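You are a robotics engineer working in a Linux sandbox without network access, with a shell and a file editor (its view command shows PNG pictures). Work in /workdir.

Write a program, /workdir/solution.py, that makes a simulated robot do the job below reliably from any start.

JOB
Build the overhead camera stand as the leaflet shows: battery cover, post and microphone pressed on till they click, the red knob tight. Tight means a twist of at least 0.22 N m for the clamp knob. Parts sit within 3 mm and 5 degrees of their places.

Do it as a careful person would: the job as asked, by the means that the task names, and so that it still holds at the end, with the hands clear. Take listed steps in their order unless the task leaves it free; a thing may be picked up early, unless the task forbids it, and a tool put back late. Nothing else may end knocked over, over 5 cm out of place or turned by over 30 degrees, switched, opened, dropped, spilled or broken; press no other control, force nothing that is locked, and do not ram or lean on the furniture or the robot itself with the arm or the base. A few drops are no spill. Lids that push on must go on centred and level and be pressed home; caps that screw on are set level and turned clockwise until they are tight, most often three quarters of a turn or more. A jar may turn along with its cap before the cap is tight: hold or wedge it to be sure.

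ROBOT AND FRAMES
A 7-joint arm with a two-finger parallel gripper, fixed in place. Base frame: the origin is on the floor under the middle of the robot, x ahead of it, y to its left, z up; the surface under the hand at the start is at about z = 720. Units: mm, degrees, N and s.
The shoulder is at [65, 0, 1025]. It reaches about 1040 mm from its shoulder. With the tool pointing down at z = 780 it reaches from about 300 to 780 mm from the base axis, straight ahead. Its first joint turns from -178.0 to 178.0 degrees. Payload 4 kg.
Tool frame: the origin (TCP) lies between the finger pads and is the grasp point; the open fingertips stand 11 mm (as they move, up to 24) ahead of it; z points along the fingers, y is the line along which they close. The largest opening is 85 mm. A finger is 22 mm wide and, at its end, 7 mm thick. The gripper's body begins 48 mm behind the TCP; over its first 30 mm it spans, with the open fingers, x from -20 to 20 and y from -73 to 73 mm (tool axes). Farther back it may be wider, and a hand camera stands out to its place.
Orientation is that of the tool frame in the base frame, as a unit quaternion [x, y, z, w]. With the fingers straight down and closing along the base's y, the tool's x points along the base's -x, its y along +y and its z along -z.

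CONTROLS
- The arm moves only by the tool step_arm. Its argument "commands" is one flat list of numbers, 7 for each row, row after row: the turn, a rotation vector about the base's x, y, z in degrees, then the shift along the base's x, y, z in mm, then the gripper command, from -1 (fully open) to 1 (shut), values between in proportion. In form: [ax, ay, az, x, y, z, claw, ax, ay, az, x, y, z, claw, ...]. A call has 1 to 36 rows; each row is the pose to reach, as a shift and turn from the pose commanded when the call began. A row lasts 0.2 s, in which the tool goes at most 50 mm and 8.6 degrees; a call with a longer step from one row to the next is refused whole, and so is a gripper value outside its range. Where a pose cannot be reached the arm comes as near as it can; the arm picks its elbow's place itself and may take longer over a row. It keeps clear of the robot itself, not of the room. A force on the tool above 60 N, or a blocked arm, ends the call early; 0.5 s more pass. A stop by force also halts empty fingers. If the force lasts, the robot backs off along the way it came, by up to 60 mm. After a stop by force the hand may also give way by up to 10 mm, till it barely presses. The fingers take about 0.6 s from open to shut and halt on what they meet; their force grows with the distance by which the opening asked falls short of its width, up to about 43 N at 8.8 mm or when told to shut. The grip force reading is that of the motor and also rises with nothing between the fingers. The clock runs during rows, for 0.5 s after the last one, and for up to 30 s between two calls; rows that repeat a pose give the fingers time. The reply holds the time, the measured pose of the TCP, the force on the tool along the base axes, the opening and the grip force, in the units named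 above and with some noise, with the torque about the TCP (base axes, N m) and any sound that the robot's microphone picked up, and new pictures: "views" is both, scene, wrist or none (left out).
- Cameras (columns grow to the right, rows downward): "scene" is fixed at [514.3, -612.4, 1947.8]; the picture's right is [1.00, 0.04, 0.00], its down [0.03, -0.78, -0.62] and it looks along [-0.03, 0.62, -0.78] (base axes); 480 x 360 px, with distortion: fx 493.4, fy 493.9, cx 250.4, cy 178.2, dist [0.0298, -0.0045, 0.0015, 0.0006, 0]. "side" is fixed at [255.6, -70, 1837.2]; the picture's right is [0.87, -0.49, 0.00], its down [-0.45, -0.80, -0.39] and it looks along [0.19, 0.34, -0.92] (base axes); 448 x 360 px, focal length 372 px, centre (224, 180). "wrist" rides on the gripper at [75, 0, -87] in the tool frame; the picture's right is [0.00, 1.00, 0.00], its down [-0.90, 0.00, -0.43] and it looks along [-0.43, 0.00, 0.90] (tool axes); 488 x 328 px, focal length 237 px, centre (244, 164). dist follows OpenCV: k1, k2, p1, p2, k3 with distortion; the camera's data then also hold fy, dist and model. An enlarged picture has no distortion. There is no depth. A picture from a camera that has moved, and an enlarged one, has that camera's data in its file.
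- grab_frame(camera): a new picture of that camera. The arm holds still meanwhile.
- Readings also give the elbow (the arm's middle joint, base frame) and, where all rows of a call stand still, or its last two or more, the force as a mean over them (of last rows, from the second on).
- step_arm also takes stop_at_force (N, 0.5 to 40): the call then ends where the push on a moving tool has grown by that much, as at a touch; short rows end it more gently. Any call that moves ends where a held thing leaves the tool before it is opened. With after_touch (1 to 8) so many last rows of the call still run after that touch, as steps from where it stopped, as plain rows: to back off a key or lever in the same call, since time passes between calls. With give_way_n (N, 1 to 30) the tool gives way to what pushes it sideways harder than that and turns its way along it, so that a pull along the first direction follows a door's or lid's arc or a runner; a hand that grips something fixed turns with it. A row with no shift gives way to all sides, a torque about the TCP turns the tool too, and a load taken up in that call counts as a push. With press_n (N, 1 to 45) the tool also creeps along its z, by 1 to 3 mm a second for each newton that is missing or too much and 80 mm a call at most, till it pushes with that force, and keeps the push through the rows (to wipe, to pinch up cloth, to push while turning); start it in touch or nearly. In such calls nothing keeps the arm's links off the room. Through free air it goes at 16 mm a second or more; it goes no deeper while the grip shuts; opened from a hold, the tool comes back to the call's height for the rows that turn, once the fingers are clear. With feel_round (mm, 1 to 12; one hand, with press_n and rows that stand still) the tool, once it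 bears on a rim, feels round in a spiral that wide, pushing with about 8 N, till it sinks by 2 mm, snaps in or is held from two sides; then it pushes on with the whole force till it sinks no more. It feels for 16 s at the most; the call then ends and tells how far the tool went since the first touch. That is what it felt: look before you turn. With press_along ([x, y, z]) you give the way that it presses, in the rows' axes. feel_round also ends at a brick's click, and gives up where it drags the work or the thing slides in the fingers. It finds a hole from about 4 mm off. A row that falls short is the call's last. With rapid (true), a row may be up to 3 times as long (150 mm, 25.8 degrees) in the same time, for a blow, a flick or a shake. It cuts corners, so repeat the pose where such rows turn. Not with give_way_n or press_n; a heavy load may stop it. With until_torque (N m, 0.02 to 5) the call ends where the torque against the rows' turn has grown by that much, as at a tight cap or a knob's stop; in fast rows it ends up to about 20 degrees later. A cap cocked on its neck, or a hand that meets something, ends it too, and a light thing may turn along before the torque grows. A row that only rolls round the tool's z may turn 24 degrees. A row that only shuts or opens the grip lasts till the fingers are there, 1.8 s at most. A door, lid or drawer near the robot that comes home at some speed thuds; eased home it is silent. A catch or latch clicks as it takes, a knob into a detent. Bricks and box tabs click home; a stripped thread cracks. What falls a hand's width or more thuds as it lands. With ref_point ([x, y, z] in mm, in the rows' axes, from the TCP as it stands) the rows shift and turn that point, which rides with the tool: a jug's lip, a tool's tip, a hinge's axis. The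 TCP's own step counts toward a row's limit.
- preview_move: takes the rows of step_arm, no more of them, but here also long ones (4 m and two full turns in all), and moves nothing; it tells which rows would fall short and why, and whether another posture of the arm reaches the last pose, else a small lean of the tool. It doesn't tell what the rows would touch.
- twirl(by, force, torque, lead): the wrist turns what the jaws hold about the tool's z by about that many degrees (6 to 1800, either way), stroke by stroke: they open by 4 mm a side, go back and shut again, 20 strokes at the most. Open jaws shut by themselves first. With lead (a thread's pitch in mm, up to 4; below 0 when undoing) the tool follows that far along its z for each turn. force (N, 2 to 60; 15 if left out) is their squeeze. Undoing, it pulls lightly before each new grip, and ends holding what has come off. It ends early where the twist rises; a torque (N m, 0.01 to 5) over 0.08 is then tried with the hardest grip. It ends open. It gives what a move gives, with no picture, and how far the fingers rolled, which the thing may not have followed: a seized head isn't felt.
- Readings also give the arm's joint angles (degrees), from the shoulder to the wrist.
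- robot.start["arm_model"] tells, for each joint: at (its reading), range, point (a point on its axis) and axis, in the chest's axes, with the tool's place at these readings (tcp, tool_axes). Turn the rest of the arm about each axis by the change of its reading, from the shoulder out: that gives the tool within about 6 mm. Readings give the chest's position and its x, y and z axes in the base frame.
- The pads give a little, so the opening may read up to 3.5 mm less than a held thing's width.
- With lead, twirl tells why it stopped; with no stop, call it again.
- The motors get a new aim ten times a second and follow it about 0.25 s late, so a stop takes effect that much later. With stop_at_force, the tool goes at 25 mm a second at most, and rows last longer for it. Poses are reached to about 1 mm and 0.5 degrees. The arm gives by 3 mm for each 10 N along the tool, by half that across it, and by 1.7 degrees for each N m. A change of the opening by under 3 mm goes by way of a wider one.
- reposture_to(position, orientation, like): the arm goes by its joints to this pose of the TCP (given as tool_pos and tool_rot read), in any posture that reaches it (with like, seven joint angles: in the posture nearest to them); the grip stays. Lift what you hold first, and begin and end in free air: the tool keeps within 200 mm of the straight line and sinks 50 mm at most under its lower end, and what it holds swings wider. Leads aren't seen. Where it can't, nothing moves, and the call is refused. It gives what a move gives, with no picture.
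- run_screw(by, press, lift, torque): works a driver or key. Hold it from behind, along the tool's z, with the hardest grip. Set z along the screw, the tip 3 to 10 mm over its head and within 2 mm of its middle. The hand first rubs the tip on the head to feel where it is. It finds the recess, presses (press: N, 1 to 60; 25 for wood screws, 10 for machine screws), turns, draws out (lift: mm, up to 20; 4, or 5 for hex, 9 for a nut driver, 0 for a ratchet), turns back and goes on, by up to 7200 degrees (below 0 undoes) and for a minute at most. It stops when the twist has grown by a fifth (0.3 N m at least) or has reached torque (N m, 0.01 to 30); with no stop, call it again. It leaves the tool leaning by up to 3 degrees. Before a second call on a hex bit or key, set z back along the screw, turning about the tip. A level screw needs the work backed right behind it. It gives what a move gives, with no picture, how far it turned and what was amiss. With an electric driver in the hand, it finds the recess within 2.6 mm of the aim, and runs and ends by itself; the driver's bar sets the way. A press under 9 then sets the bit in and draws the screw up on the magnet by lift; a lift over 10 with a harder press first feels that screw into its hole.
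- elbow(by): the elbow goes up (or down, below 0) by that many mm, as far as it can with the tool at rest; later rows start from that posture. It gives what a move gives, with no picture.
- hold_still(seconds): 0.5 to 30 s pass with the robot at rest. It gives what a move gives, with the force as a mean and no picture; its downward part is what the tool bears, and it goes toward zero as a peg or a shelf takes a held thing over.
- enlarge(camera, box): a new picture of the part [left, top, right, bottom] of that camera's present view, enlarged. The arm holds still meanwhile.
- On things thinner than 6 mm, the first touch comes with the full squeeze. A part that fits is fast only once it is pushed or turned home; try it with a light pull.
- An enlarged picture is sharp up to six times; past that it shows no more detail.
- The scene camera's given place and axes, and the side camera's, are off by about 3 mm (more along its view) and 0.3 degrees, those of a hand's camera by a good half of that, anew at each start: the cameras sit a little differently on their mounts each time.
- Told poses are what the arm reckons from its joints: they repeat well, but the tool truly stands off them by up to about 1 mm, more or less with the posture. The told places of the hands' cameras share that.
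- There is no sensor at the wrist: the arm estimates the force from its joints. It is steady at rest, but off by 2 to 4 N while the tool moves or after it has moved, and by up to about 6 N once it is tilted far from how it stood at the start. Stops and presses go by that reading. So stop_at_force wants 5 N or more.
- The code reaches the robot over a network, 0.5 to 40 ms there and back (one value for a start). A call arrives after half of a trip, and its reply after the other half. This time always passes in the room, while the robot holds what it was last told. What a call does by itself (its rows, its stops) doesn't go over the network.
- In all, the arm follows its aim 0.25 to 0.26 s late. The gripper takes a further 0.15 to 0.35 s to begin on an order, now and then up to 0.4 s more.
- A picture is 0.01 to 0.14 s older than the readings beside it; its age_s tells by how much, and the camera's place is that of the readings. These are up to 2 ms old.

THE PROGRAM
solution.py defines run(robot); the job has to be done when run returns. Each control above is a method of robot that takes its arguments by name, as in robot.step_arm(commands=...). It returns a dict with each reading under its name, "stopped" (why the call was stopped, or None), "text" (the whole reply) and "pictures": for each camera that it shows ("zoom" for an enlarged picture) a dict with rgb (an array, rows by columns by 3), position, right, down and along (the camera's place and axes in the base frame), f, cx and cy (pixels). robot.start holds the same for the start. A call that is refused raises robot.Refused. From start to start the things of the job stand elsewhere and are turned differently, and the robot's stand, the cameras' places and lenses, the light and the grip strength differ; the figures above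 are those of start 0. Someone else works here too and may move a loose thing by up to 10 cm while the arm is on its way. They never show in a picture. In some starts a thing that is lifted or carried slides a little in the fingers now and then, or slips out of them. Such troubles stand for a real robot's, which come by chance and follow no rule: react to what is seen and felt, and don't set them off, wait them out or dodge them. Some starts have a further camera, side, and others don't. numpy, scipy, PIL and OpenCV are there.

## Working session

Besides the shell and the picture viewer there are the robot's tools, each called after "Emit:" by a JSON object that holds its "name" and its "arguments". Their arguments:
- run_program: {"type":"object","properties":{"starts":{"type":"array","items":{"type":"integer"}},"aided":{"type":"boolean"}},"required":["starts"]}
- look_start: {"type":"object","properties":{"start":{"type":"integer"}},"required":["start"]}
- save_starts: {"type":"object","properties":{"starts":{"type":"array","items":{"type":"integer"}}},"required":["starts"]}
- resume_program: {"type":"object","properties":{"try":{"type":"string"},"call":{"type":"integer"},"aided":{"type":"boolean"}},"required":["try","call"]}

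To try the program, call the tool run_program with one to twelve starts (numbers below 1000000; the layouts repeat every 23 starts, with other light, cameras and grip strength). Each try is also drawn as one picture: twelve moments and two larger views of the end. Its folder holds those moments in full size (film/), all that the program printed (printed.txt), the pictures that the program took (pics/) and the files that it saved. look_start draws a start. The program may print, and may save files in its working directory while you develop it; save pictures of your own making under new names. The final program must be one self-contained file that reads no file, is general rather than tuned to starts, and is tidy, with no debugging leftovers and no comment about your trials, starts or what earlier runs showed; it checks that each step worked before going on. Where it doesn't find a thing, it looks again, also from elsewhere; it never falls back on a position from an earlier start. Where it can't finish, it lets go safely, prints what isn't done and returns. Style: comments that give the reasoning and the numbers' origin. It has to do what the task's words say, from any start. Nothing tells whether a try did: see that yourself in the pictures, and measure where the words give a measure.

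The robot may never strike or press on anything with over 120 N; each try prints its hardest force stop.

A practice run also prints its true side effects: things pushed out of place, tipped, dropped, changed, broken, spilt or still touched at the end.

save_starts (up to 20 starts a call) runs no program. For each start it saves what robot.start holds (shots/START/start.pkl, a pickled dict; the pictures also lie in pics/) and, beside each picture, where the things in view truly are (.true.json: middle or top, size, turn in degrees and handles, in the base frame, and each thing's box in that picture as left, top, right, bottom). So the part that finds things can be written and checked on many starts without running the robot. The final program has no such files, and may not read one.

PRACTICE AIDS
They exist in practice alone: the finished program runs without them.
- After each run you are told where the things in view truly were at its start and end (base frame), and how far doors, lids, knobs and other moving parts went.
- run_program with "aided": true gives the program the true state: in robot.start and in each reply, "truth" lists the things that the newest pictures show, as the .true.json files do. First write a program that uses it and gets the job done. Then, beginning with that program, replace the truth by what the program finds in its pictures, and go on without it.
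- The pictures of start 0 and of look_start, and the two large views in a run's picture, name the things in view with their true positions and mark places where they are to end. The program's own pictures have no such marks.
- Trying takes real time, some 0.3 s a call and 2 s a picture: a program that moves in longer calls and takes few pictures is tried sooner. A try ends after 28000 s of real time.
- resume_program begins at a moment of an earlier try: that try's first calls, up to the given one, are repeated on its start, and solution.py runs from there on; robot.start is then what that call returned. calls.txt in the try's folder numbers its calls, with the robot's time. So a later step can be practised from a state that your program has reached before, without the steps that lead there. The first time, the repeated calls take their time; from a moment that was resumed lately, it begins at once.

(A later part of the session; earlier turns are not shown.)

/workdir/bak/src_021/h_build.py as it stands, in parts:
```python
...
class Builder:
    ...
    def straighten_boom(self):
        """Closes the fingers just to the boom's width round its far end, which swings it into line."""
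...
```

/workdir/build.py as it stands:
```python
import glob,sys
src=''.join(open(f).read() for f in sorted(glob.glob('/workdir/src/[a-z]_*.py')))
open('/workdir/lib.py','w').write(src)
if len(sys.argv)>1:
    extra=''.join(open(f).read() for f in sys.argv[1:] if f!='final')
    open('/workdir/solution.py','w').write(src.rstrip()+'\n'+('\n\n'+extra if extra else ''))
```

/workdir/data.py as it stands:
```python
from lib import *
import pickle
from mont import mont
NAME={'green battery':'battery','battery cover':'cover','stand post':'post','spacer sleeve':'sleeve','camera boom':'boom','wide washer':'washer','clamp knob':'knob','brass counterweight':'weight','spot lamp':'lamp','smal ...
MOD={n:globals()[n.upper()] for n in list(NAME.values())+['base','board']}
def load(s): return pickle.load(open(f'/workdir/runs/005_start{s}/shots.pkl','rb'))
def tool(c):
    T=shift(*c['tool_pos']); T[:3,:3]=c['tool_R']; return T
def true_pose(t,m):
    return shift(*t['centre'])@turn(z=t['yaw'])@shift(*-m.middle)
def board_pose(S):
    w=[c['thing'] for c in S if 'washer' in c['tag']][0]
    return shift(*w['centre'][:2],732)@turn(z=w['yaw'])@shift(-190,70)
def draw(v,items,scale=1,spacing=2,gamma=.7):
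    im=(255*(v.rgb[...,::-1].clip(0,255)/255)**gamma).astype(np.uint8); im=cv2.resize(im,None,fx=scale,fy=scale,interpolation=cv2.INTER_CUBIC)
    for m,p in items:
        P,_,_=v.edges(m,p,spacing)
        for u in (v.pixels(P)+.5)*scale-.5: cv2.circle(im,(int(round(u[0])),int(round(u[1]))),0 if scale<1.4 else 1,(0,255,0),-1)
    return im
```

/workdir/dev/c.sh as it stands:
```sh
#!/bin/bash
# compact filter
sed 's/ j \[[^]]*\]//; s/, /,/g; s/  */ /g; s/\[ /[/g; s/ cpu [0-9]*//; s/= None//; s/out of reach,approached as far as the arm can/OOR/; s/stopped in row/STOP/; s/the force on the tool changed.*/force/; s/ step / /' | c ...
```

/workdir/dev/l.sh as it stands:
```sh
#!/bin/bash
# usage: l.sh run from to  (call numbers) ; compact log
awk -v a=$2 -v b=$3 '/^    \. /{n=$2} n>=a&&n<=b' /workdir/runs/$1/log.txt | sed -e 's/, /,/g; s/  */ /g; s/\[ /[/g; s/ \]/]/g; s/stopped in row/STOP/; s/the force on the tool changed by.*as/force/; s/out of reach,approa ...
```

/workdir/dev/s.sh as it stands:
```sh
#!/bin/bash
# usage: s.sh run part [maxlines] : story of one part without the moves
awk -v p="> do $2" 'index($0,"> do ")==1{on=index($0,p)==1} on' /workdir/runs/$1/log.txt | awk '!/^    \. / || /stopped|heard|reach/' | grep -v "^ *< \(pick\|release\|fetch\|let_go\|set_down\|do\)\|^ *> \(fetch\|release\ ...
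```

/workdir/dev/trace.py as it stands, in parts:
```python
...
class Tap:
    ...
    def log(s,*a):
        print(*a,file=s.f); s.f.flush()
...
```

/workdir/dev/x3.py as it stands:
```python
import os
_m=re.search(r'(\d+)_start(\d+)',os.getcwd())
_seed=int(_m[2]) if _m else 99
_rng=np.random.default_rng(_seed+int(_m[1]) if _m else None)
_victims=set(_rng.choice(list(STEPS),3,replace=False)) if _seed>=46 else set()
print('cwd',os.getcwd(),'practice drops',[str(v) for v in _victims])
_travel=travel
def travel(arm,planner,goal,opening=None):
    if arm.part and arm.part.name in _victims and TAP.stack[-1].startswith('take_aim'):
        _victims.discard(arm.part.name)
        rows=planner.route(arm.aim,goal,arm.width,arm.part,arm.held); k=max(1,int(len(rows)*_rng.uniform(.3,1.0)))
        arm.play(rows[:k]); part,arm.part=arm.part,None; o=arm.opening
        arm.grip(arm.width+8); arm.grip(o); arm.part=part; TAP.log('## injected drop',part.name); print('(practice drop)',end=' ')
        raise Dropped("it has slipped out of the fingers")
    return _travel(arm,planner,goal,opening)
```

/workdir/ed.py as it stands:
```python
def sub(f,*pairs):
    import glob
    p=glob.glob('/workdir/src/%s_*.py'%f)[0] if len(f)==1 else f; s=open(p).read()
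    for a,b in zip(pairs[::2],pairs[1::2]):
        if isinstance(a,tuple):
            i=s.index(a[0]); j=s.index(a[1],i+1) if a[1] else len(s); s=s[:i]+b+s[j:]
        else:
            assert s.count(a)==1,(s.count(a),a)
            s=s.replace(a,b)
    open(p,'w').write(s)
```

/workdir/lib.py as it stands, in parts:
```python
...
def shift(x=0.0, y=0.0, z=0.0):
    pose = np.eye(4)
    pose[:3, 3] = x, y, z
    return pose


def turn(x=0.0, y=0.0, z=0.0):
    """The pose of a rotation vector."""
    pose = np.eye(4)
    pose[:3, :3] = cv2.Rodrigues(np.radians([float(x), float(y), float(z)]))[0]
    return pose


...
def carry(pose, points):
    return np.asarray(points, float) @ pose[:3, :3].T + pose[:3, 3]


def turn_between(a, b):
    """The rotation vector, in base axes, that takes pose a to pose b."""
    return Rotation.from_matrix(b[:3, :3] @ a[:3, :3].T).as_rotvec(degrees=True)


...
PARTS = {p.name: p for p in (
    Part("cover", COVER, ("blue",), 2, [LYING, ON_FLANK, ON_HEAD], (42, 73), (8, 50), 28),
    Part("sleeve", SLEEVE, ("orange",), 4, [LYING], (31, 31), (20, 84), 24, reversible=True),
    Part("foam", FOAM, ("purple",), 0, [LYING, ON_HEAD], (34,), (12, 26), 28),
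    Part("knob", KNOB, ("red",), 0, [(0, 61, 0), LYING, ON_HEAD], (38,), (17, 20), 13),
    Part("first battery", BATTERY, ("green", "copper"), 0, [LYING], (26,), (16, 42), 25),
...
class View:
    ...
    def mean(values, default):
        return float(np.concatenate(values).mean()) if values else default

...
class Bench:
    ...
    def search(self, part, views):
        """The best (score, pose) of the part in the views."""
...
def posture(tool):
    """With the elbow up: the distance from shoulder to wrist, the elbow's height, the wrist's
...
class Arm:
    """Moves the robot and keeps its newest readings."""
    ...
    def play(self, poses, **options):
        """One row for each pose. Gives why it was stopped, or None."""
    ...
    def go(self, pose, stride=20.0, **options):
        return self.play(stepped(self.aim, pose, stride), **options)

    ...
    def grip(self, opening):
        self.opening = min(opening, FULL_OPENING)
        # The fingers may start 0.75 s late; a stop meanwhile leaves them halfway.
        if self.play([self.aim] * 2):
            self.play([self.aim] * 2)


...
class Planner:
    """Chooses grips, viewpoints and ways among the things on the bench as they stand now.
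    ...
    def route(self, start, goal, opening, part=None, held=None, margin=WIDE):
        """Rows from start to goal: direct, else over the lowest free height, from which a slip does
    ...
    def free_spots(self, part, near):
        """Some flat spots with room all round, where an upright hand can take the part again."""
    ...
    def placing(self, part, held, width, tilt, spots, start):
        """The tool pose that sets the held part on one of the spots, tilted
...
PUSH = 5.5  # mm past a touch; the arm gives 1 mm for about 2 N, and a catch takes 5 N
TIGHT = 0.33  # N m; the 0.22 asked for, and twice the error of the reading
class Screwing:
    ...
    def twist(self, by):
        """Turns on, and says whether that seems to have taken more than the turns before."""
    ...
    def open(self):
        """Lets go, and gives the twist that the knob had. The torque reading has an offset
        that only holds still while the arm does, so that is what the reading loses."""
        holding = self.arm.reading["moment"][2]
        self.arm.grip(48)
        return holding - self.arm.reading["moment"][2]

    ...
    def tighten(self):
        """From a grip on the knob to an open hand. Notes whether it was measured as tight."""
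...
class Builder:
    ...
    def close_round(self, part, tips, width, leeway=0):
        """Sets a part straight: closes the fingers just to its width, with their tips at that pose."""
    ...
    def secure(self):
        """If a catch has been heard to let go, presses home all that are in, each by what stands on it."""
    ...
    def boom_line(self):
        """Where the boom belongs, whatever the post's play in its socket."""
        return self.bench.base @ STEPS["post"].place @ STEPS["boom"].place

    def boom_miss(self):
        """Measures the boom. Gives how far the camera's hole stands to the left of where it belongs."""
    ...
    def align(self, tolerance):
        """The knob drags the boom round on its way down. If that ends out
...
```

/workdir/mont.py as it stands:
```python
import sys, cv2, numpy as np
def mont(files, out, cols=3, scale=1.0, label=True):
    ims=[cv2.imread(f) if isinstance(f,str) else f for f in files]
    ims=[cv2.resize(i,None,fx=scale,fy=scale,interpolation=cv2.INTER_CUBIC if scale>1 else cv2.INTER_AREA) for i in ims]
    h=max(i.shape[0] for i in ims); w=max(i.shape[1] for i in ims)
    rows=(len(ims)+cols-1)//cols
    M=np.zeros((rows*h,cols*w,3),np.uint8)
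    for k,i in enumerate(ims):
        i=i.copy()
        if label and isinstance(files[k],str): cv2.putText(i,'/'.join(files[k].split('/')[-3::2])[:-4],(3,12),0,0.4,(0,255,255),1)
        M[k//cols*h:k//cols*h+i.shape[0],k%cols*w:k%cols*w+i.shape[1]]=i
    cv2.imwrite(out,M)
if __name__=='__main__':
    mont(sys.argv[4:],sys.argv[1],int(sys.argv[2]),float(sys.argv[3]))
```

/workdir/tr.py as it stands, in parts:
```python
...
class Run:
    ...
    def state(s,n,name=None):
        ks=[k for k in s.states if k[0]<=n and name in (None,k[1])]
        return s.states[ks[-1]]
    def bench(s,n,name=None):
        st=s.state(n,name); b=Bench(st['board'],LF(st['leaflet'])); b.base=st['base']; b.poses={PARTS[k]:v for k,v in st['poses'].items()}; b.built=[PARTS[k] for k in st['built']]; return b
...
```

View /workdir/runs/035_start20/film.png

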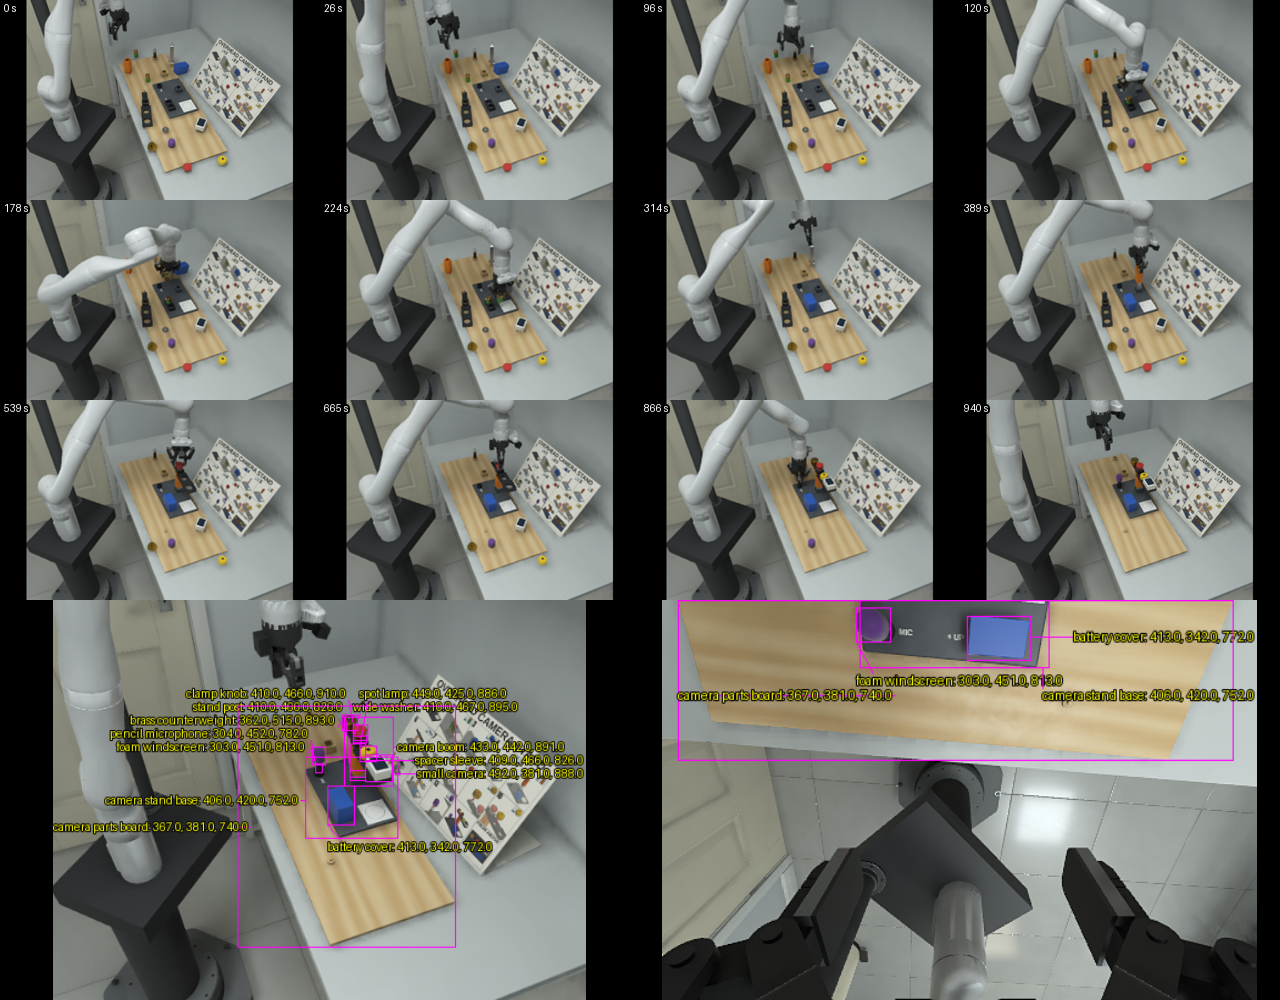

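```bash
cd /workdir && cat runs/0*/log.txt | grep -o "'heard': '[^']*'" | sort | uniq -c | sort -rn | head -12; cat > tmp/q.py <<'E'
import glob,re,numpy as np
D=[];F=[]
for f in sorted(glob.glob('runs/02[1-4]_*/log.txt')+glob.glob('runs/03*/log.txt')):
    prev=0
    for l in open(f):
        m=re.search(r'< open  = (\S+)',l)
        if m:
            t=float(m[1])
            if prev>0.15: D.append((prev,(0.43-prev)/.013,t))
            prev=t
        m=re.search(r'< tighten.* (True|False) turned (\d+)',l)
        if m: F.append((prev,int(m[2]),m[1])); prev=0
D.sort(); print(' '.join('%.2f+%.0f>%.2f'%d for d in D)); print(np.sort([f[0] for f in F]), sum(f[2]=='False' for f in F))
E
python3 tmp/q.py; n=$(grep -n "< open  = 0.71" runs/035_start19/log.txt | cut -d: -f1); sed -n $((n-14)),$((n))p runs/035_start19/log.txt | dev/c.sh
```

```text
    152 'heard': 'snap'
     25 'heard': 'pop'
     14 'heard': 'thud'
      1 'heard': 'thud, thud'
0.16+21>0.06 0.16+21>0.47 0.17+20>-0.12 0.17+20>-0.02 0.17+20>0.45 0.18+19>0.56 0.20+18>0.47 0.20+18>0.55 0.21+17>0.46 0.22+16>0.43 0.22+16>0.51 0.22+16>0.67 0.23+15>0.01 0.23+15>0.61 0.24+15>0.22 0.24+15>0.52 0.25+14>0.09 0.25+14>0.47 0.25+14>0.65 0.26+13>0.37 0.26+13>0.49 0.27+12>0.50 0.27+12>0.55 0.28+12>0.20 0.28+12>0.28 0.28+12>0.39 0.29+11>0.36 0.29+11>0.63 0.30+10>0.38 0.30+10>0.41 0.31+9>0.43 0.31+9>0.50 0.31+9>0.52 0.31+9>0.55 0.32+8>0.44 0.32+8>0.48 0.32+8>0.50 0.32+8>0.51 0.32+8>0.58 0.33+8>0.40 0.33+8>0.51 0.33+8>0.71 0.37+5>-0.04 0.38+4>-0.12 0.39+3>-0.07 0.40+2>-0.01 0.40+2>0.01 0.43+0>-0.05 0.47+-3>-0.12 0.51+-6>-0.02 0.52+-7>-0.06 0.55+-9>0.13 0.61+-14>-0.04
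[0.34 0.34 0.34 0.35 0.35 0.35 0.35 0.36 0.36 0.37 0.37 0.37 0.38 0.38
 0.38 0.39 0.39 0.41 0.41 0.43 0.44 0.44 0.45 0.46 0.47 0.47 0.48 0.49
 0.49 0.5  0.5  0.51 0.51 0.51 0.52 0.52 0.55 0.55 0.56 0.63 0.65 0.67
 0.71] 0
 . 542 1 t 890.1 [373.6,429.1,933.6] F [0.1,-0.1,-1.3] Mz 0.08 yaw 58.6 w 48.7 0.0 
 . 543 2 t 891.9 [373.1,429.3,934.0] F [-0.3,-0.2,-1.9] Mz 0.0 yaw 58.6 w 36.9 28.2 
 . 544 3 t 893.0 [373.0,429.5,934.0] F [-1.2,-2.8,9.5] Mz 0.27 yaw 49.0 w 36.9 28.8 
 . 545 2 t 894.8 [372.9,429.5,934.0] F [-0.3,-1.1,-0.6] Mz 0.12 yaw 49.0 w 48.7 0.1 
 < open = 0.15 
 . 546 1 t 895.5 [372.9,429.5,934.0] F [-0.3,-1.0,-0.6] Mz 0.13 yaw 49.0 w 48.7 0.0 
 . 547 2 t 896.8 [372.9,429.5,934.1] F [-0.3,-1.1,-0.3] Mz 0.09 yaw 48.6 w 36.9 29.0 
 . 548 4 t 898.2 [372.7,429.7,934.0] F [-1.9,-1.8,9.4] Mz 0.39 yaw 27.8 w 36.9 28.6 
 . 549 2 t 900.0 [372.6,429.6,934.0] F [-0.2,-0.4,0.6] Mz 0.06 yaw 27.8 w 47.7 0.2 
 < open = 0.33 
 . 550 1 t 900.7 [373.1,429.0,933.9] F [-0.7,-0.9,0.1] Mz 0.18 yaw 27.2 w 47.7 0.0 
 . 551 2 t 902.5 [372.8,429.5,934.8] F [-0.9,2.0,2.6] Mz -0.03 yaw 27.3 w 36.9 28.4 
 . 552 2 t 903.4 [372.7,429.7,934.8] F [-2.6,0.7,12.3] Mz 0.59 yaw 20.6 w 36.9 28.7 
 . 553 2 t 905.1 [372.6,429.7,934.8] F [-1.1,1.2,0.3] Mz -0.12 yaw 20.6 w 47.7 0.1 
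 < open = 0.71 
```

```bash
cd /workdir && cat > tmp/q.py <<'E'
import glob,re,numpy as np
V=[]
for f in sorted(glob.glob('runs/02[1-4]_*/log.txt')+glob.glob('runs/03*/log.txt')):
    t=[float(x) for x in re.findall(r'< open  = (\S+)',open(f).read())]; V+=t[:6]
V=np.array(V); print(len(V),V.mean(),V.std(),np.sort(V)[-8:],np.sort(V)[:5])
E
python3 tmp/q.py; cat > dev/x4.py <<'E'
def run(robot):
    arm=Arm(robot); arm.opening=48; T=arm.pose; w=0
    arm.aim=shift(z=0)@T
    for k in range(7):
        arm.go(T@turn(z=w)); arm.grip(0); w+=7
        arm.play([shift(z=-PUSH)@T@turn(z=w-7),shift(z=-PUSH)@T@turn(z=w)]); r=arm.reading; give=turn_between(arm.aim,arm.pose)[2]
        arm.grip(48); print(w,round(r['moment'][2]-arm.reading['moment'][2],2),round(give/1.7,2),r['wrist_force'],r.get('heard'),arm.reading.get('heard'))
    arm.go(shift(z=40)@arm.aim)
E
python3 build.py dev/x4.py; dev/l.sh 035_start19 549 551 | dev/c.sh
```

```text
192 0.02354166666666667 0.06135584675119035 [0.12 0.13 0.14 0.15 0.15 0.16 0.17 0.17] [-0.21 -0.16 -0.15 -0.13 -0.12]
 . 549 2 t 900.0 [372.6,429.6,934.0] F [-0.2,-0.4,0.6] Mz 0.06 yaw 27.8 w 47.7 0.2 
 < open = 0.33 
 . 550 1 t 900.7 [373.1,429.0,933.9] F [-0.7,-0.9,0.1] Mz 0.18 yaw 27.2 w 47.7 0.0 
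 . 551 2 t 902.5 [372.8,429.5,934.8] F [-0.9,2.0,2.6] Mz -0.03 yaw 27.3 w 36.9 28.4 
```

Emit:
{"name": "resume_program", "arguments": {"try": "035_start19", "call": 550}}

```text
start 19: the program ran to its end; ended at 936 s after 29 calls; force stops 0; side effects: none; picture: runs/036_start19/film.png
truly, at the start (base frame, mm): green battery middle [72.0, 698.0, 733.0], turned 41.0 degrees; green battery middle [129.0, 578.0, 757.0], turned -85.0 degrees; spacer sleeve middle [484.0, 477.0, 736.0], turned -22.0 degrees; camera boom middle [264.0, 219.0, 751.0], turned -39.0 degrees; wide washer middle [416.0, 162.0, 741.0], turned -45.0 degrees; brass counterweight middle [570.0, 337.0, 738.0], turned -56.0 degrees; spot lamp middle [552.0, 237.0, 748.0], turned -172.0 degrees; small camera middle [669.0, 212.0, 754.0], turned 28.0 degrees; foam windscreen middle [651.0, 45.0, 740.0], turned -68.0 degrees; battery cover middle [286.0, 598.0, 760.0], turned 95.0 degrees; stand post middle [192.0, 543.0, 813.0], turned 172.0 degrees; clamp knob middle [363.0, 76.0, 733.0], turned -159.0 degrees; pencil microphone middle [134.0, 643.0, 769.0], turned -45.0 degrees; camera stand base middle [370.0, 385.0, 752.0], turned -45.0 degrees; camera parts board middle [332.0, 346.0, 740.0], turned -45.0 degrees
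truly, at the end (base frame, mm): green battery middle [367.0, 319.0, 769.0], turned -76.0 degrees; green battery middle [388.0, 297.0, 769.0], turned 125.0 degrees; spacer sleeve middle [374.0, 431.0, 826.0], turned -136.0 degrees; camera boom middle [397.0, 408.0, 891.0], turned -46.0 degrees; wide washer middle [374.0, 432.0, 895.0], turned -54.0 degrees; brass counterweight middle [571.0, 337.0, 738.0], turned -56.0 degrees; spot lamp middle [552.0, 237.0, 748.0], turned -172.0 degrees; small camera middle [669.0, 212.0, 754.0], turned 28.0 degrees; foam windscreen middle [651.0, 45.0, 740.0], turned -68.0 degrees; battery cover middle [378.0, 307.0, 772.0], turned -45.0 degrees; stand post middle [374.0, 431.0, 826.0], turned 134.0 degrees; clamp knob middle [374.0, 431.0, 910.0], turned -33.0 degrees; pencil microphone middle [134.0, 643.0, 769.0], turned -45.0 degrees; camera stand base middle [371.0, 385.0, 752.0], turned -45.0 degrees; camera parts board middle [332.0, 346.0, 740.0], turned -45.0 degrees; camera stand leaflet middle [645.0, 526.0, 853.0], turned -43.0 degrees
7 0.61 0.6 [-1.8, 0.9, 11.0] None None
14 0.68 0.69 [-3.0, 0.4, 7.9] None None
21 0.65 1.02 [-2.9, 0.0, 9.4] None None
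28 0.47 0.68 [-1.0, 0.9, 7.0] None None
35 0.55 0.55 [-0.1, 1.3, 7.1] None None
42 0.19 0.33 [-0.2, -0.5, 7.9] None None
49 0.59 0.77 [0.5, 0.9, 8.1] None None
```

```bash
cd /workdir && cat > tmp/e.py <<'E'
from ed import sub
sub('h','''TIGHT = 0.33  # N m; the 0.22 asked for, and twice the error of the reading''','''TIGHT = 0.4  # N m; the 0.22 asked for, and three times the error of the reading''',
'''                self.twist((TIGHT + 0.1 - torques[-1]) / 0.013)  # the twist grows by 0.013 N m a degree''',
'''                self.twist((TIGHT + 0.1 - torques[-1]) / 0.018)  # the twist grows by 0.018 N m a degree''',
'''max(torques) > TIGHT - 0.06''','''max(torques) > TIGHT - 0.1''',
'''        bench = self.bench
        self.align(2.0)
        self.secure()
''','''        bench = self.bench
        # Fitting them can swing the boom within the post's play, and as easily it goes back.
        if abs(self.boom_miss()) > 1.5:
            self.straighten_boom(0)
            self.align(2.5)
        self.secure()
''',
'''                self.close_round(PARTS["boom"], self.boom_line() @ shift(125, lead, 2), 50)
''','''                self.straighten_boom(lead)
''',
'''    def take_knob(self):''','''    def straighten_boom(self, lead):
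        """Brings the boom's wide end into line, or that far to the left of it."""
        self.close_round(PARTS["boom"], self.boom_line() @ shift(125, lead, 2), 50)

    def take_knob(self):''')
E
python3 -c "exec(open('tmp/e.py').read())"; python3 build.py dev/trace.py dev/x3.py; cp -r src bak/src_036
```

```text
(no output)
```

Emit:
{"name": "run_program", "arguments": {"starts": [59,60,61,65,66,67], "aided": true}}

```text
start 59: the program ran to its end; ended at 1153 s after 680 calls; force stops 0; side effects: none; picture: runs/037_start59/film.png
truly, at the start (base frame, mm): green battery middle [81.0, 482.0, 757.0], turned 107.0 degrees; green battery middle [231.0, 351.0, 757.0], turned 62.0 degrees; spacer sleeve middle [192.0, 690.0, 766.0], turned 155.0 degrees; camera boom middle [376.0, 245.0, 751.0], turned -45.0 degrees; wide washer middle [523.0, 127.0, 741.0], turned -45.0 degrees; brass counterweight middle [759.0, 180.0, 743.0], turned 129.0 degrees; spot lamp middle [427.0, 91.0, 736.0], turned 30.0 degrees; small camera middle [662.0, 204.0, 754.0], turned 73.0 degrees; foam windscreen middle [621.0, 124.0, 752.0], turned 157.0 degrees; battery cover middle [175.0, 465.0, 760.0], turned 29.0 degrees; stand post middle [274.0, 497.0, 813.0], turned 107.0 degrees; clamp knob middle [756.0, 15.0, 733.0], turned -39.0 degrees; pencil microphone middle [240.0, 607.0, 769.0], turned -45.0 degrees; camera parts board middle [438.0, 310.0, 740.0], turned -45.0 degrees; camera stand base middle [477.0, 349.0, 752.0], turned -45.0 degrees
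truly, at the end (base frame, mm): green battery middle [494.0, 261.0, 769.0], turned -30.0 degrees; green battery middle [473.0, 283.0, 769.0], turned 33.0 degrees; spacer sleeve middle [480.0, 395.0, 826.0], turned 135.0 degrees; camera boom middle [504.0, 373.0, 891.0], turned -45.0 degrees; wide washer middle [480.0, 396.0, 895.0], turned -69.0 degrees; brass counterweight middle [433.0, 444.0, 893.0], turned 120.0 degrees; spot lamp middle [521.0, 357.0, 886.0], turned 127.0 degrees; small camera middle [563.0, 313.0, 888.0], turned -46.0 degrees; foam windscreen middle [374.0, 381.0, 813.0], turned -158.0 degrees; battery cover middle [484.0, 272.0, 772.0], turned 135.0 degrees; stand post middle [480.0, 396.0, 826.0], turned 45.0 degrees; clamp knob middle [480.0, 396.0, 910.0], turned 88.0 degrees; pencil microphone middle [374.0, 381.0, 782.0], turned -34.0 degrees; camera parts board middle [438.0, 311.0, 740.0], turned -45.0 degrees; camera stand base middle [477.0, 350.0, 752.0], turned -45.0 degrees
truly, parts that move: door lever turns from 0 (shut) to 40 (open) degrees: -0 at the start, -0 to -0 on the way, -0 at the end
cwd /workdir/runs/037_start59 practice drops ['lamp', 'camera', 'weight']
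second battery: it has slipped out of the fingers
(practice drop) weight: it has slipped out of the fingers
(practice drop) lamp: it has slipped out of the fingers
(practice drop) camera: it has slipped out of the fingers
The stand is built.

start 60: the program ran to its end; ended at 1181 s after 694 calls; force stops 0; side effects: none; picture: runs/037_start60/film.png
truly, at the start (base frame, mm): green battery middle [520.0, 273.0, 757.0], turned -16.0 degrees; green battery middle [585.0, 507.0, 745.0], turned -73.0 degrees; spacer sleeve middle [676.0, 343.0, 778.0], turned -123.0 degrees; camera boom middle [430.0, 140.0, 751.0], turned -84.0 degrees; wide washer middle [459.0, -130.0, 741.0], turned -90.0 degrees; brass counterweight middle [440.0, -45.0, 743.0], turned 49.0 degrees; spot lamp middle [746.0, -302.0, 736.0], turned -83.0 degrees; small camera middle [621.0, -371.0, 742.0], turned -160.0 degrees; foam windscreen middle [492.0, -278.0, 752.0], turned -79.0 degrees; battery cover middle [527.0, 432.0, 760.0], turned -43.0 degrees; stand post middle [641.0, 482.0, 801.0], turned 16.0 degrees; clamp knob middle [647.0, -238.0, 745.0], turned -7.0 degrees; pencil microphone middle [599.0, 410.0, 769.0], turned -90.0 degrees; camera stand base middle [584.0, 60.0, 752.0], turned -90.0 degrees; camera parts board middle [529.0, 60.0, 740.0], turned -90.0 degrees; camera stand leaflet middle [844.0, -64.0, 853.0], turned -85.0 degrees
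truly, at the end (base frame, mm): green battery middle [534.0, -15.0, 769.0], turned 150.0 degrees; green battery middle [534.0, 16.0, 769.0], turned -157.0 degrees; spacer sleeve middle [619.0, 90.0, 826.0], turned 180.0 degrees; camera boom middle [620.0, 58.0, 891.0], turned -90.0 degrees; wide washer middle [620.0, 91.0, 895.0], turned -126.0 degrees; brass counterweight middle [620.0, 158.0, 893.0], turned 90.0 degrees; spot lamp middle [620.0, 34.0, 886.0], turned -70.0 degrees; small camera middle [619.0, -27.0, 888.0], turned 90.0 degrees; foam windscreen middle [534.0, 155.0, 813.0], turned -83.0 degrees; battery cover middle [534.0, 0.0, 772.0], turned -90.0 degrees; stand post middle [619.0, 90.0, 826.0], turned 0.0 degrees; clamp knob middle [619.0, 90.0, 910.0], turned 109.0 degrees; pencil microphone middle [534.0, 155.0, 782.0], turned -78.0 degrees; camera parts board middle [529.0, 60.0, 740.0], turned -90.0 degrees; camera stand base middle [584.0, 60.0, 752.0], turned -90.0 degrees
cwd /workdir/runs/037_start60 practice drops ['foam', 'second battery', 'weight']
first battery: the arm falls short
(practice drop) second battery: it has slipped out of the fingers
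(practice drop) weight: it has slipped out of the fingers
(practice drop) foam: it has slipped out of the fingers
The stand is built.

start 61: the program ran to its end; ended at 1287 s after 751 calls; force stops 0; side effects: none; picture: runs/037_start61/film.png
truly, at the start (base frame, mm): green battery middle [380.0, 409.0, 757.0], turned 66.0 degrees; green battery middle [135.0, 469.0, 733.0], turned 42.0 degrees; spacer sleeve middle [245.0, 466.0, 778.0], turned 80.0 degrees; camera boom middle [397.0, 153.0, 751.0], turned -40.0 degrees; wide washer middle [593.0, 56.0, 741.0], turned -45.0 degrees; brass counterweight middle [639.0, -95.0, 743.0], turned 91.0 degrees; spot lamp middle [805.0, 19.0, 748.0], turned 138.0 degrees; small camera middle [785.0, -86.0, 742.0], turned -93.0 degrees; foam windscreen middle [590.0, -16.0, 752.0], turned 26.0 degrees; battery cover middle [429.0, 554.0, 757.0], turned 30.0 degrees; stand post middle [231.0, 673.0, 733.0], turned -70.0 degrees; clamp knob middle [805.0, 127.0, 745.0], turned 22.0 degrees; pencil microphone middle [310.0, 537.0, 769.0], turned -45.0 degrees
truly, at the end (base frame, mm): green battery middle [565.0, 190.0, 769.0], turned -20.0 degrees; green battery middle [544.0, 213.0, 769.0], turned -7.0 degrees; spacer sleeve middle [551.0, 326.0, 826.0], turned 43.0 degrees; camera boom middle [574.0, 302.0, 891.0], turned -46.0 degrees; wide washer middle [551.0, 326.0, 895.0], turned -43.0 degrees; brass counterweight middle [504.0, 375.0, 893.0], turned 151.0 degrees; spot lamp middle [591.0, 286.0, 886.0], turned 108.0 degrees; small camera middle [633.0, 242.0, 888.0], turned 134.0 degrees; foam windscreen middle [445.0, 311.0, 813.0], turned 60.0 degrees; battery cover middle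 [555.0, 202.0, 772.0], turned 135.0 degrees; stand post middle [551.0, 325.0, 826.0], turned 134.0 degrees; clamp knob middle [551.0, 325.0, 910.0], turned 139.0 degrees; pencil microphone middle [445.0, 311.0, 782.0], turned 29.0 degrees; camera parts board middle [509.0, 240.0, 740.0], turned -45.0 degrees; camera stand base middle [548.0, 279.0, 752.0], turned -45.0 degrees
cwd /workdir/runs/037_start61 practice drops ['mic', 'lamp', 'post']
cover: the arm falls short
(practice drop) post: it has slipped out of the fingers
(practice drop) lamp: it has slipped out of the fingers
(practice drop) mic: it has slipped out of the fingers
The stand is built.

start 65: the program ran to its end; ended at 1255 s after 778 calls; force stops 0; side effects: none; picture: runs/037_start65/film.png
truly, at the start (base frame, mm): green battery middle [72.0, 698.0, 733.0], turned 41.0 degrees; green battery middle [129.0, 578.0, 757.0], turned -85.0 degrees; spacer sleeve middle [484.0, 477.0, 736.0], turned -22.0 degrees; camera boom middle [264.0, 219.0, 751.0], turned -39.0 degrees; wide washer middle [416.0, 162.0, 741.0], turned -45.0 degrees; brass counterweight middle [570.0, 337.0, 738.0], turned -56.0 degrees; spot lamp middle [552.0, 237.0, 748.0], turned -172.0 degrees; small camera middle [669.0, 212.0, 754.0], turned 28.0 degrees; foam windscreen middle [651.0, 45.0, 740.0], turned -68.0 degrees; battery cover middle [286.0, 598.0, 760.0], turned 95.0 degrees; stand post middle [192.0, 543.0, 813.0], turned 172.0 degrees; clamp knob middle [363.0, 76.0, 733.0], turned -159.0 degrees; pencil microphone middle [134.0, 643.0, 769.0], turned -45.0 degrees; camera stand base middle [370.0, 385.0, 752.0], turned -45.0 degrees; camera parts board middle [332.0, 346.0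, 740.0], turned -45.0 degrees
truly, at the end (base frame, mm): green battery middle [367.0, 318.0, 769.0], turned 65.0 degrees; green battery middle [389.0, 297.0, 769.0], turned 87.0 degrees; spacer sleeve middle [374.0, 431.0, 826.0], turned -135.0 degrees; camera boom middle [398.0, 408.0, 891.0], turned -45.0 degrees; wide washer middle [374.0, 432.0, 895.0], turned -82.0 degrees; brass counterweight middle [326.0, 480.0, 893.0], turned 61.0 degrees; spot lamp middle [414.0, 391.0, 886.0], turned -106.0 degrees; small camera middle [458.0, 348.0, 888.0], turned -45.0 degrees; foam windscreen middle [269.0, 416.0, 813.0], turned -10.0 degrees; battery cover middle [378.0, 307.0, 772.0], turned -45.0 degrees; stand post middle [375.0, 431.0, 826.0], turned 135.0 degrees; clamp knob middle [375.0, 431.0, 910.0], turned -78.0 degrees; pencil microphone middle [268.0, 417.0, 782.0], turned -34.0 degrees; camera stand base middle [371.0, 385.0, 752.0], turned -45.0 degrees; camera parts board middle [332.0, 346.0, 740.0], turned -45.0 degrees
cwd /workdir/runs/037_start65 practice drops ['knob', 'second battery', 'sleeve']
(practice drop) second battery: it has slipped out of the fingers
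(practice drop) sleeve: it has slipped out of the fingers
(practice drop) knob: it has slipped out of the fingers
knob: it has been moved
The stand is built.

start 66: the program ran to its end; ended at 1137 s after 685 calls; force stops 0; side effects: none; picture: runs/037_start66/film.png
truly, at the start (base frame, mm): green battery middle [219.0, 479.0, 757.0], turned 120.0 degrees; green battery middle [43.0, 668.0, 745.0], turned 166.0 degrees; spacer sleeve middle [83.0, 504.0, 778.0], turned -180.0 degrees; camera boom middle [305.0, 285.0, 751.0], turned -59.0 degrees; wide washer middle [452.0, 197.0, 741.0], turned -45.0 degrees; brass counterweight middle [436.0, 88.0, 739.0], turned 23.0 degrees; spot lamp middle [740.0, 147.0, 736.0], turned -159.0 degrees; small camera middle [597.0, 281.0, 754.0], turned 91.0 degrees; foam windscreen middle [510.0, 134.0, 752.0], turned 110.0 degrees; battery cover middle [358.0, 636.0, 756.0], turned 56.0 degrees; stand post middle [287.0, 659.0, 813.0], turned -155.0 degrees; clamp knob middle [614.0, 55.0, 733.0], turned 79.0 degrees; pencil microphone middle [169.0, 678.0, 769.0], turned -45.0 degrees; camera parts board middle [367.0, 381.0, 740.0], turned -45.0 degrees; camera stand base middle [406.0, 420.0, 752.0], turned -45.0 degrees
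truly, at the end (base frame, mm): green battery middle [402.0, 353.0, 769.0], turned 86.0 degrees; spacer sleeve middle [409.0, 466.0, 826.0], turned 135.0 degrees; camera boom middle [433.0, 443.0, 891.0], turned -45.0 degrees; wide washer middle [410.0, 467.0, 895.0], turned -111.0 degrees; brass counterweight middle [362.0, 515.0, 893.0], turned 99.0 degrees; spot lamp middle [450.0, 426.0, 886.0], turned -65.0 degrees; small camera middle [493.0, 383.0, 888.0], turned -45.0 degrees; foam windscreen middle [303.0, 452.0, 813.0], turned 135.0 degrees; battery cover middle [413.0, 343.0, 772.0], turned -45.0 degrees; stand post middle [410.0, 467.0, 826.0], turned 45.0 degrees; clamp knob middle [410.0, 467.0, 910.0], turned -138.0 degrees; pencil microphone middle [304.0, 452.0, 782.0], turned -36.0 degrees; camera parts board middle [367.0, 381.0, 740.0], turned -45.0 degrees; camera stand base middle [406.0, 421.0, 752.0], turned -45.0 degrees
truly, parts that move: door lever turns from 0 (shut) to 40 (open) degrees: -0 at the start, -0 to -0 on the way, -0 at the end
cwd /workdir/runs/037_start66 practice drops ['first battery', 'washer', 'post']
first battery: it has slipped out of the fingers
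(practice drop) post: it has slipped out of the fingers
(practice drop) washer: it has slipped out of the fingers
The stand is built.

start 67: the program ran to its end; ended at 1263 s after 746 calls; force stops 0; side effects: none; picture: runs/037_start67/film.png
truly, at the start (base frame, mm): green battery middle [138.0, 513.0, 745.0], turned 63.0 degrees; green battery middle [343.0, 610.0, 757.0], turned 142.0 degrees; spacer sleeve middle [292.0, 425.0, 778.0], turned -3.0 degrees; camera boom middle [453.0, 69.0, 748.0], turned -40.0 degrees; wide washer middle [558.0, 91.0, 741.0], turned -45.0 degrees; brass counterweight middle [750.0, 238.0, 731.0], turned 2.0 degrees; spot lamp middle [826.0, 14.0, 736.0], turned -155.0 degrees; small camera middle [641.0, 122.0, 754.0], turned 166.0 degrees; foam windscreen middle [695.0, 19.0, 752.0], turned -172.0 degrees; battery cover middle [266.0, 658.0, 748.0], turned 38.0 degrees; stand post middle [453.0, 504.0, 813.0], turned 127.0 degrees; clamp knob middle [788.0, 170.0, 745.0], turned 62.0 degrees; pencil microphone middle [275.0, 572.0, 769.0], turned -45.0 degrees; camera parts board middle [473.0, 275.0, 740.0], turned -45.0 degrees; camera stand base middle [512.0, 314.0, 752.0], turned -45.0 degrees
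truly, at the end (base frame, mm): green battery middle [530.0, 227.0, 769.0], turned -58.0 degrees; green battery middle [509.0, 248.0, 769.0], turned 114.0 degrees; spacer sleeve middle [515.0, 361.0, 826.0], turned -46.0 degrees; camera boom middle [539.0, 338.0, 891.0], turned -46.0 degrees; wide washer middle [515.0, 362.0, 895.0], turned -53.0 degrees; brass counterweight middle [469.0, 410.0, 893.0], turned 99.0 degrees; spot lamp middle [555.0, 322.0, 886.0], turned -117.0 degrees; small camera middle [598.0, 278.0, 888.0], turned 135.0 degrees; foam windscreen middle [409.0, 346.0, 813.0], turned -119.0 degrees; battery cover middle [519.0, 237.0, 772.0], turned -45.0 degrees; stand post middle [516.0, 361.0, 826.0], turned 135.0 degrees; clamp knob middle [516.0, 361.0, 910.0], turned -144.0 degrees; pencil microphone middle [409.0, 347.0, 782.0], turned -28.0 degrees; camera parts board middle [473.0, 275.0, 740.0], turned -45.0 degrees; camera stand base middle [512.0, 315.0, 752.0], turned -45.0 degrees
truly, parts that move: door lever turns from 0 (shut) to 40 (open) degrees: -0 at the start, -0 to -0 on the way, -0 at the end
cwd /workdir/runs/037_start67 practice drops ['knob', 'sleeve', 'camera']
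first battery: it has slipped out of the fingers
(practice drop) sleeve: it has slipped out of the fingers
(practice drop) knob: it has slipped out of the fingers
knob: the fingers didn't close on it
knob: there is no way to set it down
(practice drop) camera: it has slipped out of the fingers
The stand is built.
```

```bash
cd /workdir; M=" zzz" dev/s.sh 037_start66 "first battery" | tail -8; M=" zzz" dev/s.sh 037_start66 "second battery" | tail -6; for s in 60 61; do echo == $s; n=$(grep -n -m1 "falls short" runs/037_start$s/log.txt | cut -d: -f1); sed -n $((n-14)),$((n))p runs/037_start$s/log.txt | grep -v match | sed 's/, /,/g; s/  */ /g; s/F \[.*j \[/j[/; s/out of reach,approached as far as the arm can/OOR/' | cut -c1-170; done;  dev/s.sh 037_start67 knob 70 | grep -v "look_at\|elbo" | sed -n 8,50p
```

```text
 < take_aim first battery = [402.2 353.7 792.4]/180 ERR [0.5 0.6 0.2] tilt 0.0/0 yaw -45.1/-45.0
 > lower first battery [402.2 353.7 792.4]/180 @ 90
 < lower first battery = True 
 > inspect first battery @ 96
 match battery 0.78 ERR [0.1 -0.2 0.8] tilt 0.4/0 yaw -45.2/86.0
 match battery 0.78 ERR [-0. -0.4 0.8] tilt 0.8/0 yaw 17.6/86.0
 match battery 0.76 ERR [0.1 -0.3 0.3] tilt 0.0/0 yaw 17.4/86.0
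 < inspect first battery = True 
 < lower second battery = True 
 > inspect second battery @ 120
 match battery 0.76 ERR [0.3 -0.1 0.6] tilt 0.5/0 yaw -45.0/21.0
 match battery 0.76 ERR [0.2 -0.1 0.6] tilt 0.6/0 yaw 78.6/21.0
 match battery 0.75 ERR [0.2 0.1 0.3] tilt 0.0/0 yaw 78.0/21.0
 < inspect second battery = True 
== 60
 . 54 step 7 9.0 t 89.9 [579.0,507.5,791.8] j[44,68,-11,37,20,69,116] 
 . 55 step 9 9.0 t 92.2 [584.8,506.7,757.1] j[44,72,-11,36,20,67,116] 
 . 56 step 2 t 93.7 [584.8,506.6,756.9] j[44,72,-11,36,20,67,116] 
 . 57 step 5 t 95.3 [584.7,507.5,791.8] j[44,70,-11,34,19,71,117] 
 < pick first battery = None cpu 0 
 > set_down 0 @ 57
 < look_at_held = None cpu 0 held [ 6. -0. 36.5] [-9.5 -0. ]
 . 59 step 13 t 98.6 [432.6,363.6,816.2] j[48,42,-2,90,15,47,74] 
 . 60 step 2 t 99.6 [432.7,363.6,816.2] j[48,42,-2,90,15,47,74] 
 . 61 step 13 t 102.8 [335.7,267.2,1131.8] j[52,9,10,80,-1,90,2] 
 . 62 repo 0 [335.7048829185283,266.68120736952176,1132.0] [0.9253056983608803,0.37922205181250185,2.3220653595913606e-17,5.665863308652291e-17] [np.float64(44.5710061663
 . 63 step 13 t 107.3 [431.0,361.9,805.4] j[41,44,-14,90,26,49,65] 
 ! set_down SETBACK the arm falls short
== 61
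 . 133 step 9 9.0 t 216.0 [429.0,554.2,761.6] j[60,68,12,42,-11,73,-20] 
 . 134 step 2 t 217.8 [428.9,554.2,761.6] j[60,68,12,42,-11,73,-20] 
 . 135 step 5 t 219.4 [428.9,554.3,797.4] j[60,66,12,40,-10,77,-21] 
 < pick cover = None cpu 0 
 > set_down 0 @ 135
 < look_at_held = None cpu 0 held [-5. 0.2 30.9] [10.2 -0. ]
 . 137 step 20 t 224.6 [298.2,342.2,812.4] j[87,42,42,105,-26,49,-108] 
 . 138 step 2 t 225.6 [298.2,342.2,812.4] j[87,42,42,105,-26,49,-108] 
 . 139 step 20 t 226.8 [294.8,335.8,830.6] j[86,38,39,106,-20,50,-97] stopped in row 4: the held thing left the tool; the commande 
 . 140 step 18 t 230.9 [278.4,314.1,1131.9] j[69,9,18,81,-2,90,3] 
 . 141 repo 0 [278.8945600456684,314.0845701126847,1132.0] [0.8839910692910906,0.46750378545375876,2.862635072226083e-17,5.4128841674109005e-17] [np.float64(55.7447669419
 . 142 step 20 t 237.2 [295.3,338.2,812.4] j[75,37,22,105,-8,45,-124] 
 ! set_down SETBACK the arm falls short
 < stand_up knob = True 
 < look_closely knob = True 
 < fitting_grip knob = grip(pitch 0 tcp [0. 0. 36.] open 62 lift [0. 0. 35.]) 
 > pick knob grip(pitch 0 tcp [0. 0. 36.] open 62 lift [0. 0. 35.]) @ 310
 > take_aim knob @ 316
 . 318 step 2 t 510.1 [603.2,161.3,940.3] F [1.2,-1.0,1.0] w 44.9 0.0 {'heard': 'thud'}
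## injected drop knob
 ! take_aim SETBACK it has slipped out of the fingers
> recover knob it has slipped out of the fingers @ 319
 < find_base  ERR [-0.4 0. -0.2] tilt 0.1/0 yaw -45.1/-45.0
 < search knob = 0.55 [577.9 177.4 731.8]/0 ERR [-2.1 1.4 -6.2] tilt 0.0/155 yaw -39.8/35.0
 < look_round [603. 161. 917.]  
< recover knob  
> do knob @ 328
 < search knob = 0.59 [568.7 170.1 745.2]/61 ERR [-1.7 0.1 0.5] tilt 61.0/155 yaw 31.7/35.0
 < look_closely knob = True 
 < fitting_grip knob  
 > stand_up knob 1.00 @ 333
 < righting knob  None 
 < stand_up knob = False 
 < fitting_grip knob  
 > stand_up knob 0.30 @ 333
 < righting knob = grip(pitch 60 tcp [-16. -4. 27.] open 43 lift [0. 0. 35.]) 0 
 > pick knob grip(pitch 60 tcp [-16. -4. 27.] open 43 lift [0. 0. 35.]) @ 333
 ! pick SETBACK the fingers didn't close on it
 ! stand_up SETBACK the fingers didn't close on it
> recover knob the fingers didn't close on it @ 340
 < find_base  ERR [0. 0.5 -0.2] tilt 0.1/0 yaw -45.1/-45.0
< recover knob  
> do knob @ 344
 < search knob = 0.47 [578. 175.7 763. ]/175 ERR [-2. 1.4 0.1] tilt 175.4/157 yaw 161.7/34.0
 < look_closely knob = True 
 < fitting_grip knob  
 > stand_up knob 1.00 @ 350
 < righting knob = grip(pitch 140 tcp [-7. -4. 7.] open 62 lift [0. 0. 35.]) 75 
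 > pick knob grip(pitch 140 tcp [-7. -4. 7.] open 62 lift [0. 0. 35.]) @ 350
 > set_down 75 @ 356
 ! set_down SETBACK there is no way to set it down
 ! stand_up SETBACK there is no way to set it down
> recover knob there is no way to set it down @ 357
 > set_down 0 @ 357
 ! set_down SETBACK there is no way to set it down
 > set_down 90 @ 358
```

```bash
cd /workdir && dev/l.sh 037_start60 59 72 200 | grep -v "match\|repo"; sed -n '59,64p' runs/037_start60/calls.txt | cut -c1-300; cat > tmp/q.py <<'E'
from tr import *
R=Run('037_start60'); st=R.state(58,'look_at_held'); b=R.bench(58,'look_at_held'); P=PARTS[st['part']]; pl=Planner(b,spare=.2)
sp=pl.free_spots(P,carry(st['aim']@st['held'],P.model.middle)); t=pl.placing(P,st['held'],26,0,sp,st['aim']); print(sp[:2],t)
for r in pl.route(st['aim'],shift(z=30)@t,26,P,st['held'])[-4:]: print(r[:3,3],posture(r))
E
OMP_NUM_THREADS=1 python3 -c "exec(open('tmp/q.py').read())"
```

```text
 . 59 step 13 t 98.6 [432.6,363.6,816.2] F [-2.2,-1.7,29.1] Mz -0.18 w 26.0 42.7 j [48,42,-2,90,15,47,74] 
 . 60 step 2 t 99.6 [432.7,363.6,816.2] F [-3.1,-1.7,29.6] Mz -0.18 w 26.0 42.1 j [48,42,-2,90,15,47,74] 
 . 61 step 13 t 102.8 [335.7,267.2,1131.8] F [-1.4,0.7,-1.3] Mz -0.18 w 26.0 43.2 j [52,9,10,80,-1,90,2] 
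 . 63 step 13 t 107.3 [431.0,361.9,805.4] F [-3.8,-4.1,14.1] Mz -0.12 w 26.0 42.9 j [41,44,-14,90,26,49,65] 
 ! set_down SETBACK the arm falls short
 ! stand_up SETBACK the arm falls short
 ! fetch SETBACK the arm falls short
! do SETBACK the arm falls short
> recover first battery the arm falls short @ 63
 > let_go @ 63
 > set_down 0 @ 63
 < look_at_held = None cpu 0 held [4.8 -0.5 27.6] [-9.2 -0.]
 . 65 step 2 t 108.5 [432.8,362.7,804.8] F [-6.4,-5.0,26.4] Mz -0.04 w 26.0 42.5 j [40,44,-14,90,26,48,66] 
 . 66 step 2 t 109.4 [432.9,362.8,804.8] F [-6.2,-5.0,26.6] Mz -0.06 w 26.0 42.5 j [40,44,-14,90,26,48,66] 
 . 67 step 13 t 112.5 [335.7,266.5,1132.3] F [-1.0,0.1,-2.2] Mz -0.18 w 26.0 42.9 j [42,9,-1,80,0,90,0] 
 . 69 step 13 t 116.5 [430.6,359.8,789.7] F [-0.5,0.6,-0.8] Mz -0.14 w 26.0 43.3 j [41,46,-13,90,25,48,66] 
 < look_at_held = None cpu 0 held [4.9 -0.6 27.3] [-9.1 -0.1]
 . 71 step 2 t 117.5 [431.2,359.3,789.6] F [-0.1,0.9,1.0] Mz -0.05 w 26.0 42.8 j [41,46,-13,90,25,48,66] 
 . 72 step 6 6.0 t 119.3 [431.2,359.7,773.8] F [-1.6,0.1,1.2] Mz -0.09 w 26.0 41.8 j [41,47,-12,90,26,46,65] STOP 6: force much a 
59 98.6 s step_arm
60 99.6 s step_arm
61 102.8 s step_arm
62 104.1 s reposture_to
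63 107.3 s step_arm
64 107.3 s enlarge
[array([430.03, 359.45, 731.74]), array([430.43, 519.45, 719.74])] [[ -0.7    0.71   0.12 429.5 ]
 [  0.7    0.71  -0.12 359.96]
 [ -0.17   0.    -0.99 768.83]
 [  0.     0.     0.     1.  ]]
[429.5  359.96 852.09] (np.float64(531.262940891722), np.float64(1350.3462831157635), np.float64(53.57615647437257), np.float64(80.20478174577674))
[429.5  359.96 825.46] (np.float64(525.2800559491043), np.float64(1339.2498117310242), np.float64(49.971717573986744), np.float64(79.44311354571491))
[429.5  359.96 798.83] (np.float64(520.5922550255173), np.float64(1326.761017907221), np.float64(46.50966914135336), np.float64(78.66314947909724))
[429.5  359.96 798.83] (np.float64(520.5922550255175), np.float64(1326.761017907221), np.float64(46.50966914135341), np.float64(78.66314947909726))
```

```bash
cd /workdir && cat > t14.py <<'E'
# when did which loose thing jump (aided runs)?
import pickle,sys,numpy as np,glob
from data import NAME
for f in sorted(glob.glob(sys.argv[1])):
    try: d=pickle.load(open(f+'/trace.pkl','rb'))
    except Exception: continue
    last={}; out=[]
    for c in d['shots']:
        by={}
        for t in c['truth'] or []:
            if t['name'] in NAME: by.setdefault(NAME[t['name']],[]).append(t)
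        for k,ts in by.items():
            if k=='battery': continue
            p=np.array(ts[0]['centre'])
            if k in last and np.linalg.norm(p-last[k][0])>8 and k not in c['tag'] and k not in last[k][2]: out.append('%s %d(%s)->%d(%s) %s->%s'%(k,last[k][1],last[k][2].split('/')[0],c['n'],c['tag'].split('/')[0],last[k][0].astype(int),p.astype(int)))
            last[k]=p,c['n'],c['tag']
    if out: print(f,*out,sep='\n   ')
E
python3 t14.py 'runs/03[17]*'; python3 t14.py 'runs/02[1-4]*'; OMP_NUM_THREADS=1 python3 tr.py 037_start60 -64 -70 037_start61 -143 -136
```

```text
runs/037_start60
   cover 51(do:first battery)->53(do:first battery) [527 432 760]->[446 382 760]
runs/023_start12
   washer 965(withdraw)->967(withdraw) [546 327 927]->[324 366 766]
runs/023_start23
   mic 523(do:foam)->531(recover:foam) [375 311 782]->[ 473  336 1022]
   mic 531(recover:foam)->533(recover:foam) [ 473  336 1022]->[ 362  246 1001]
   mic 533(recover:foam)->535(recover:foam) [ 362  246 1001]->[357 310 868]
   mic 535(recover:foam)->537(recover:foam) [357 310 868]->[377 328 868]
   mic 537(recover:foam)->539(recover:foam) [377 328 868]->[379 348 964]
   mic 539(recover:foam)->541(recover:foam) [379 348 964]->[295 266 948]
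   mic 541(recover:foam)->545(recover:foam) [295 266 948]->[449 251 753]
```

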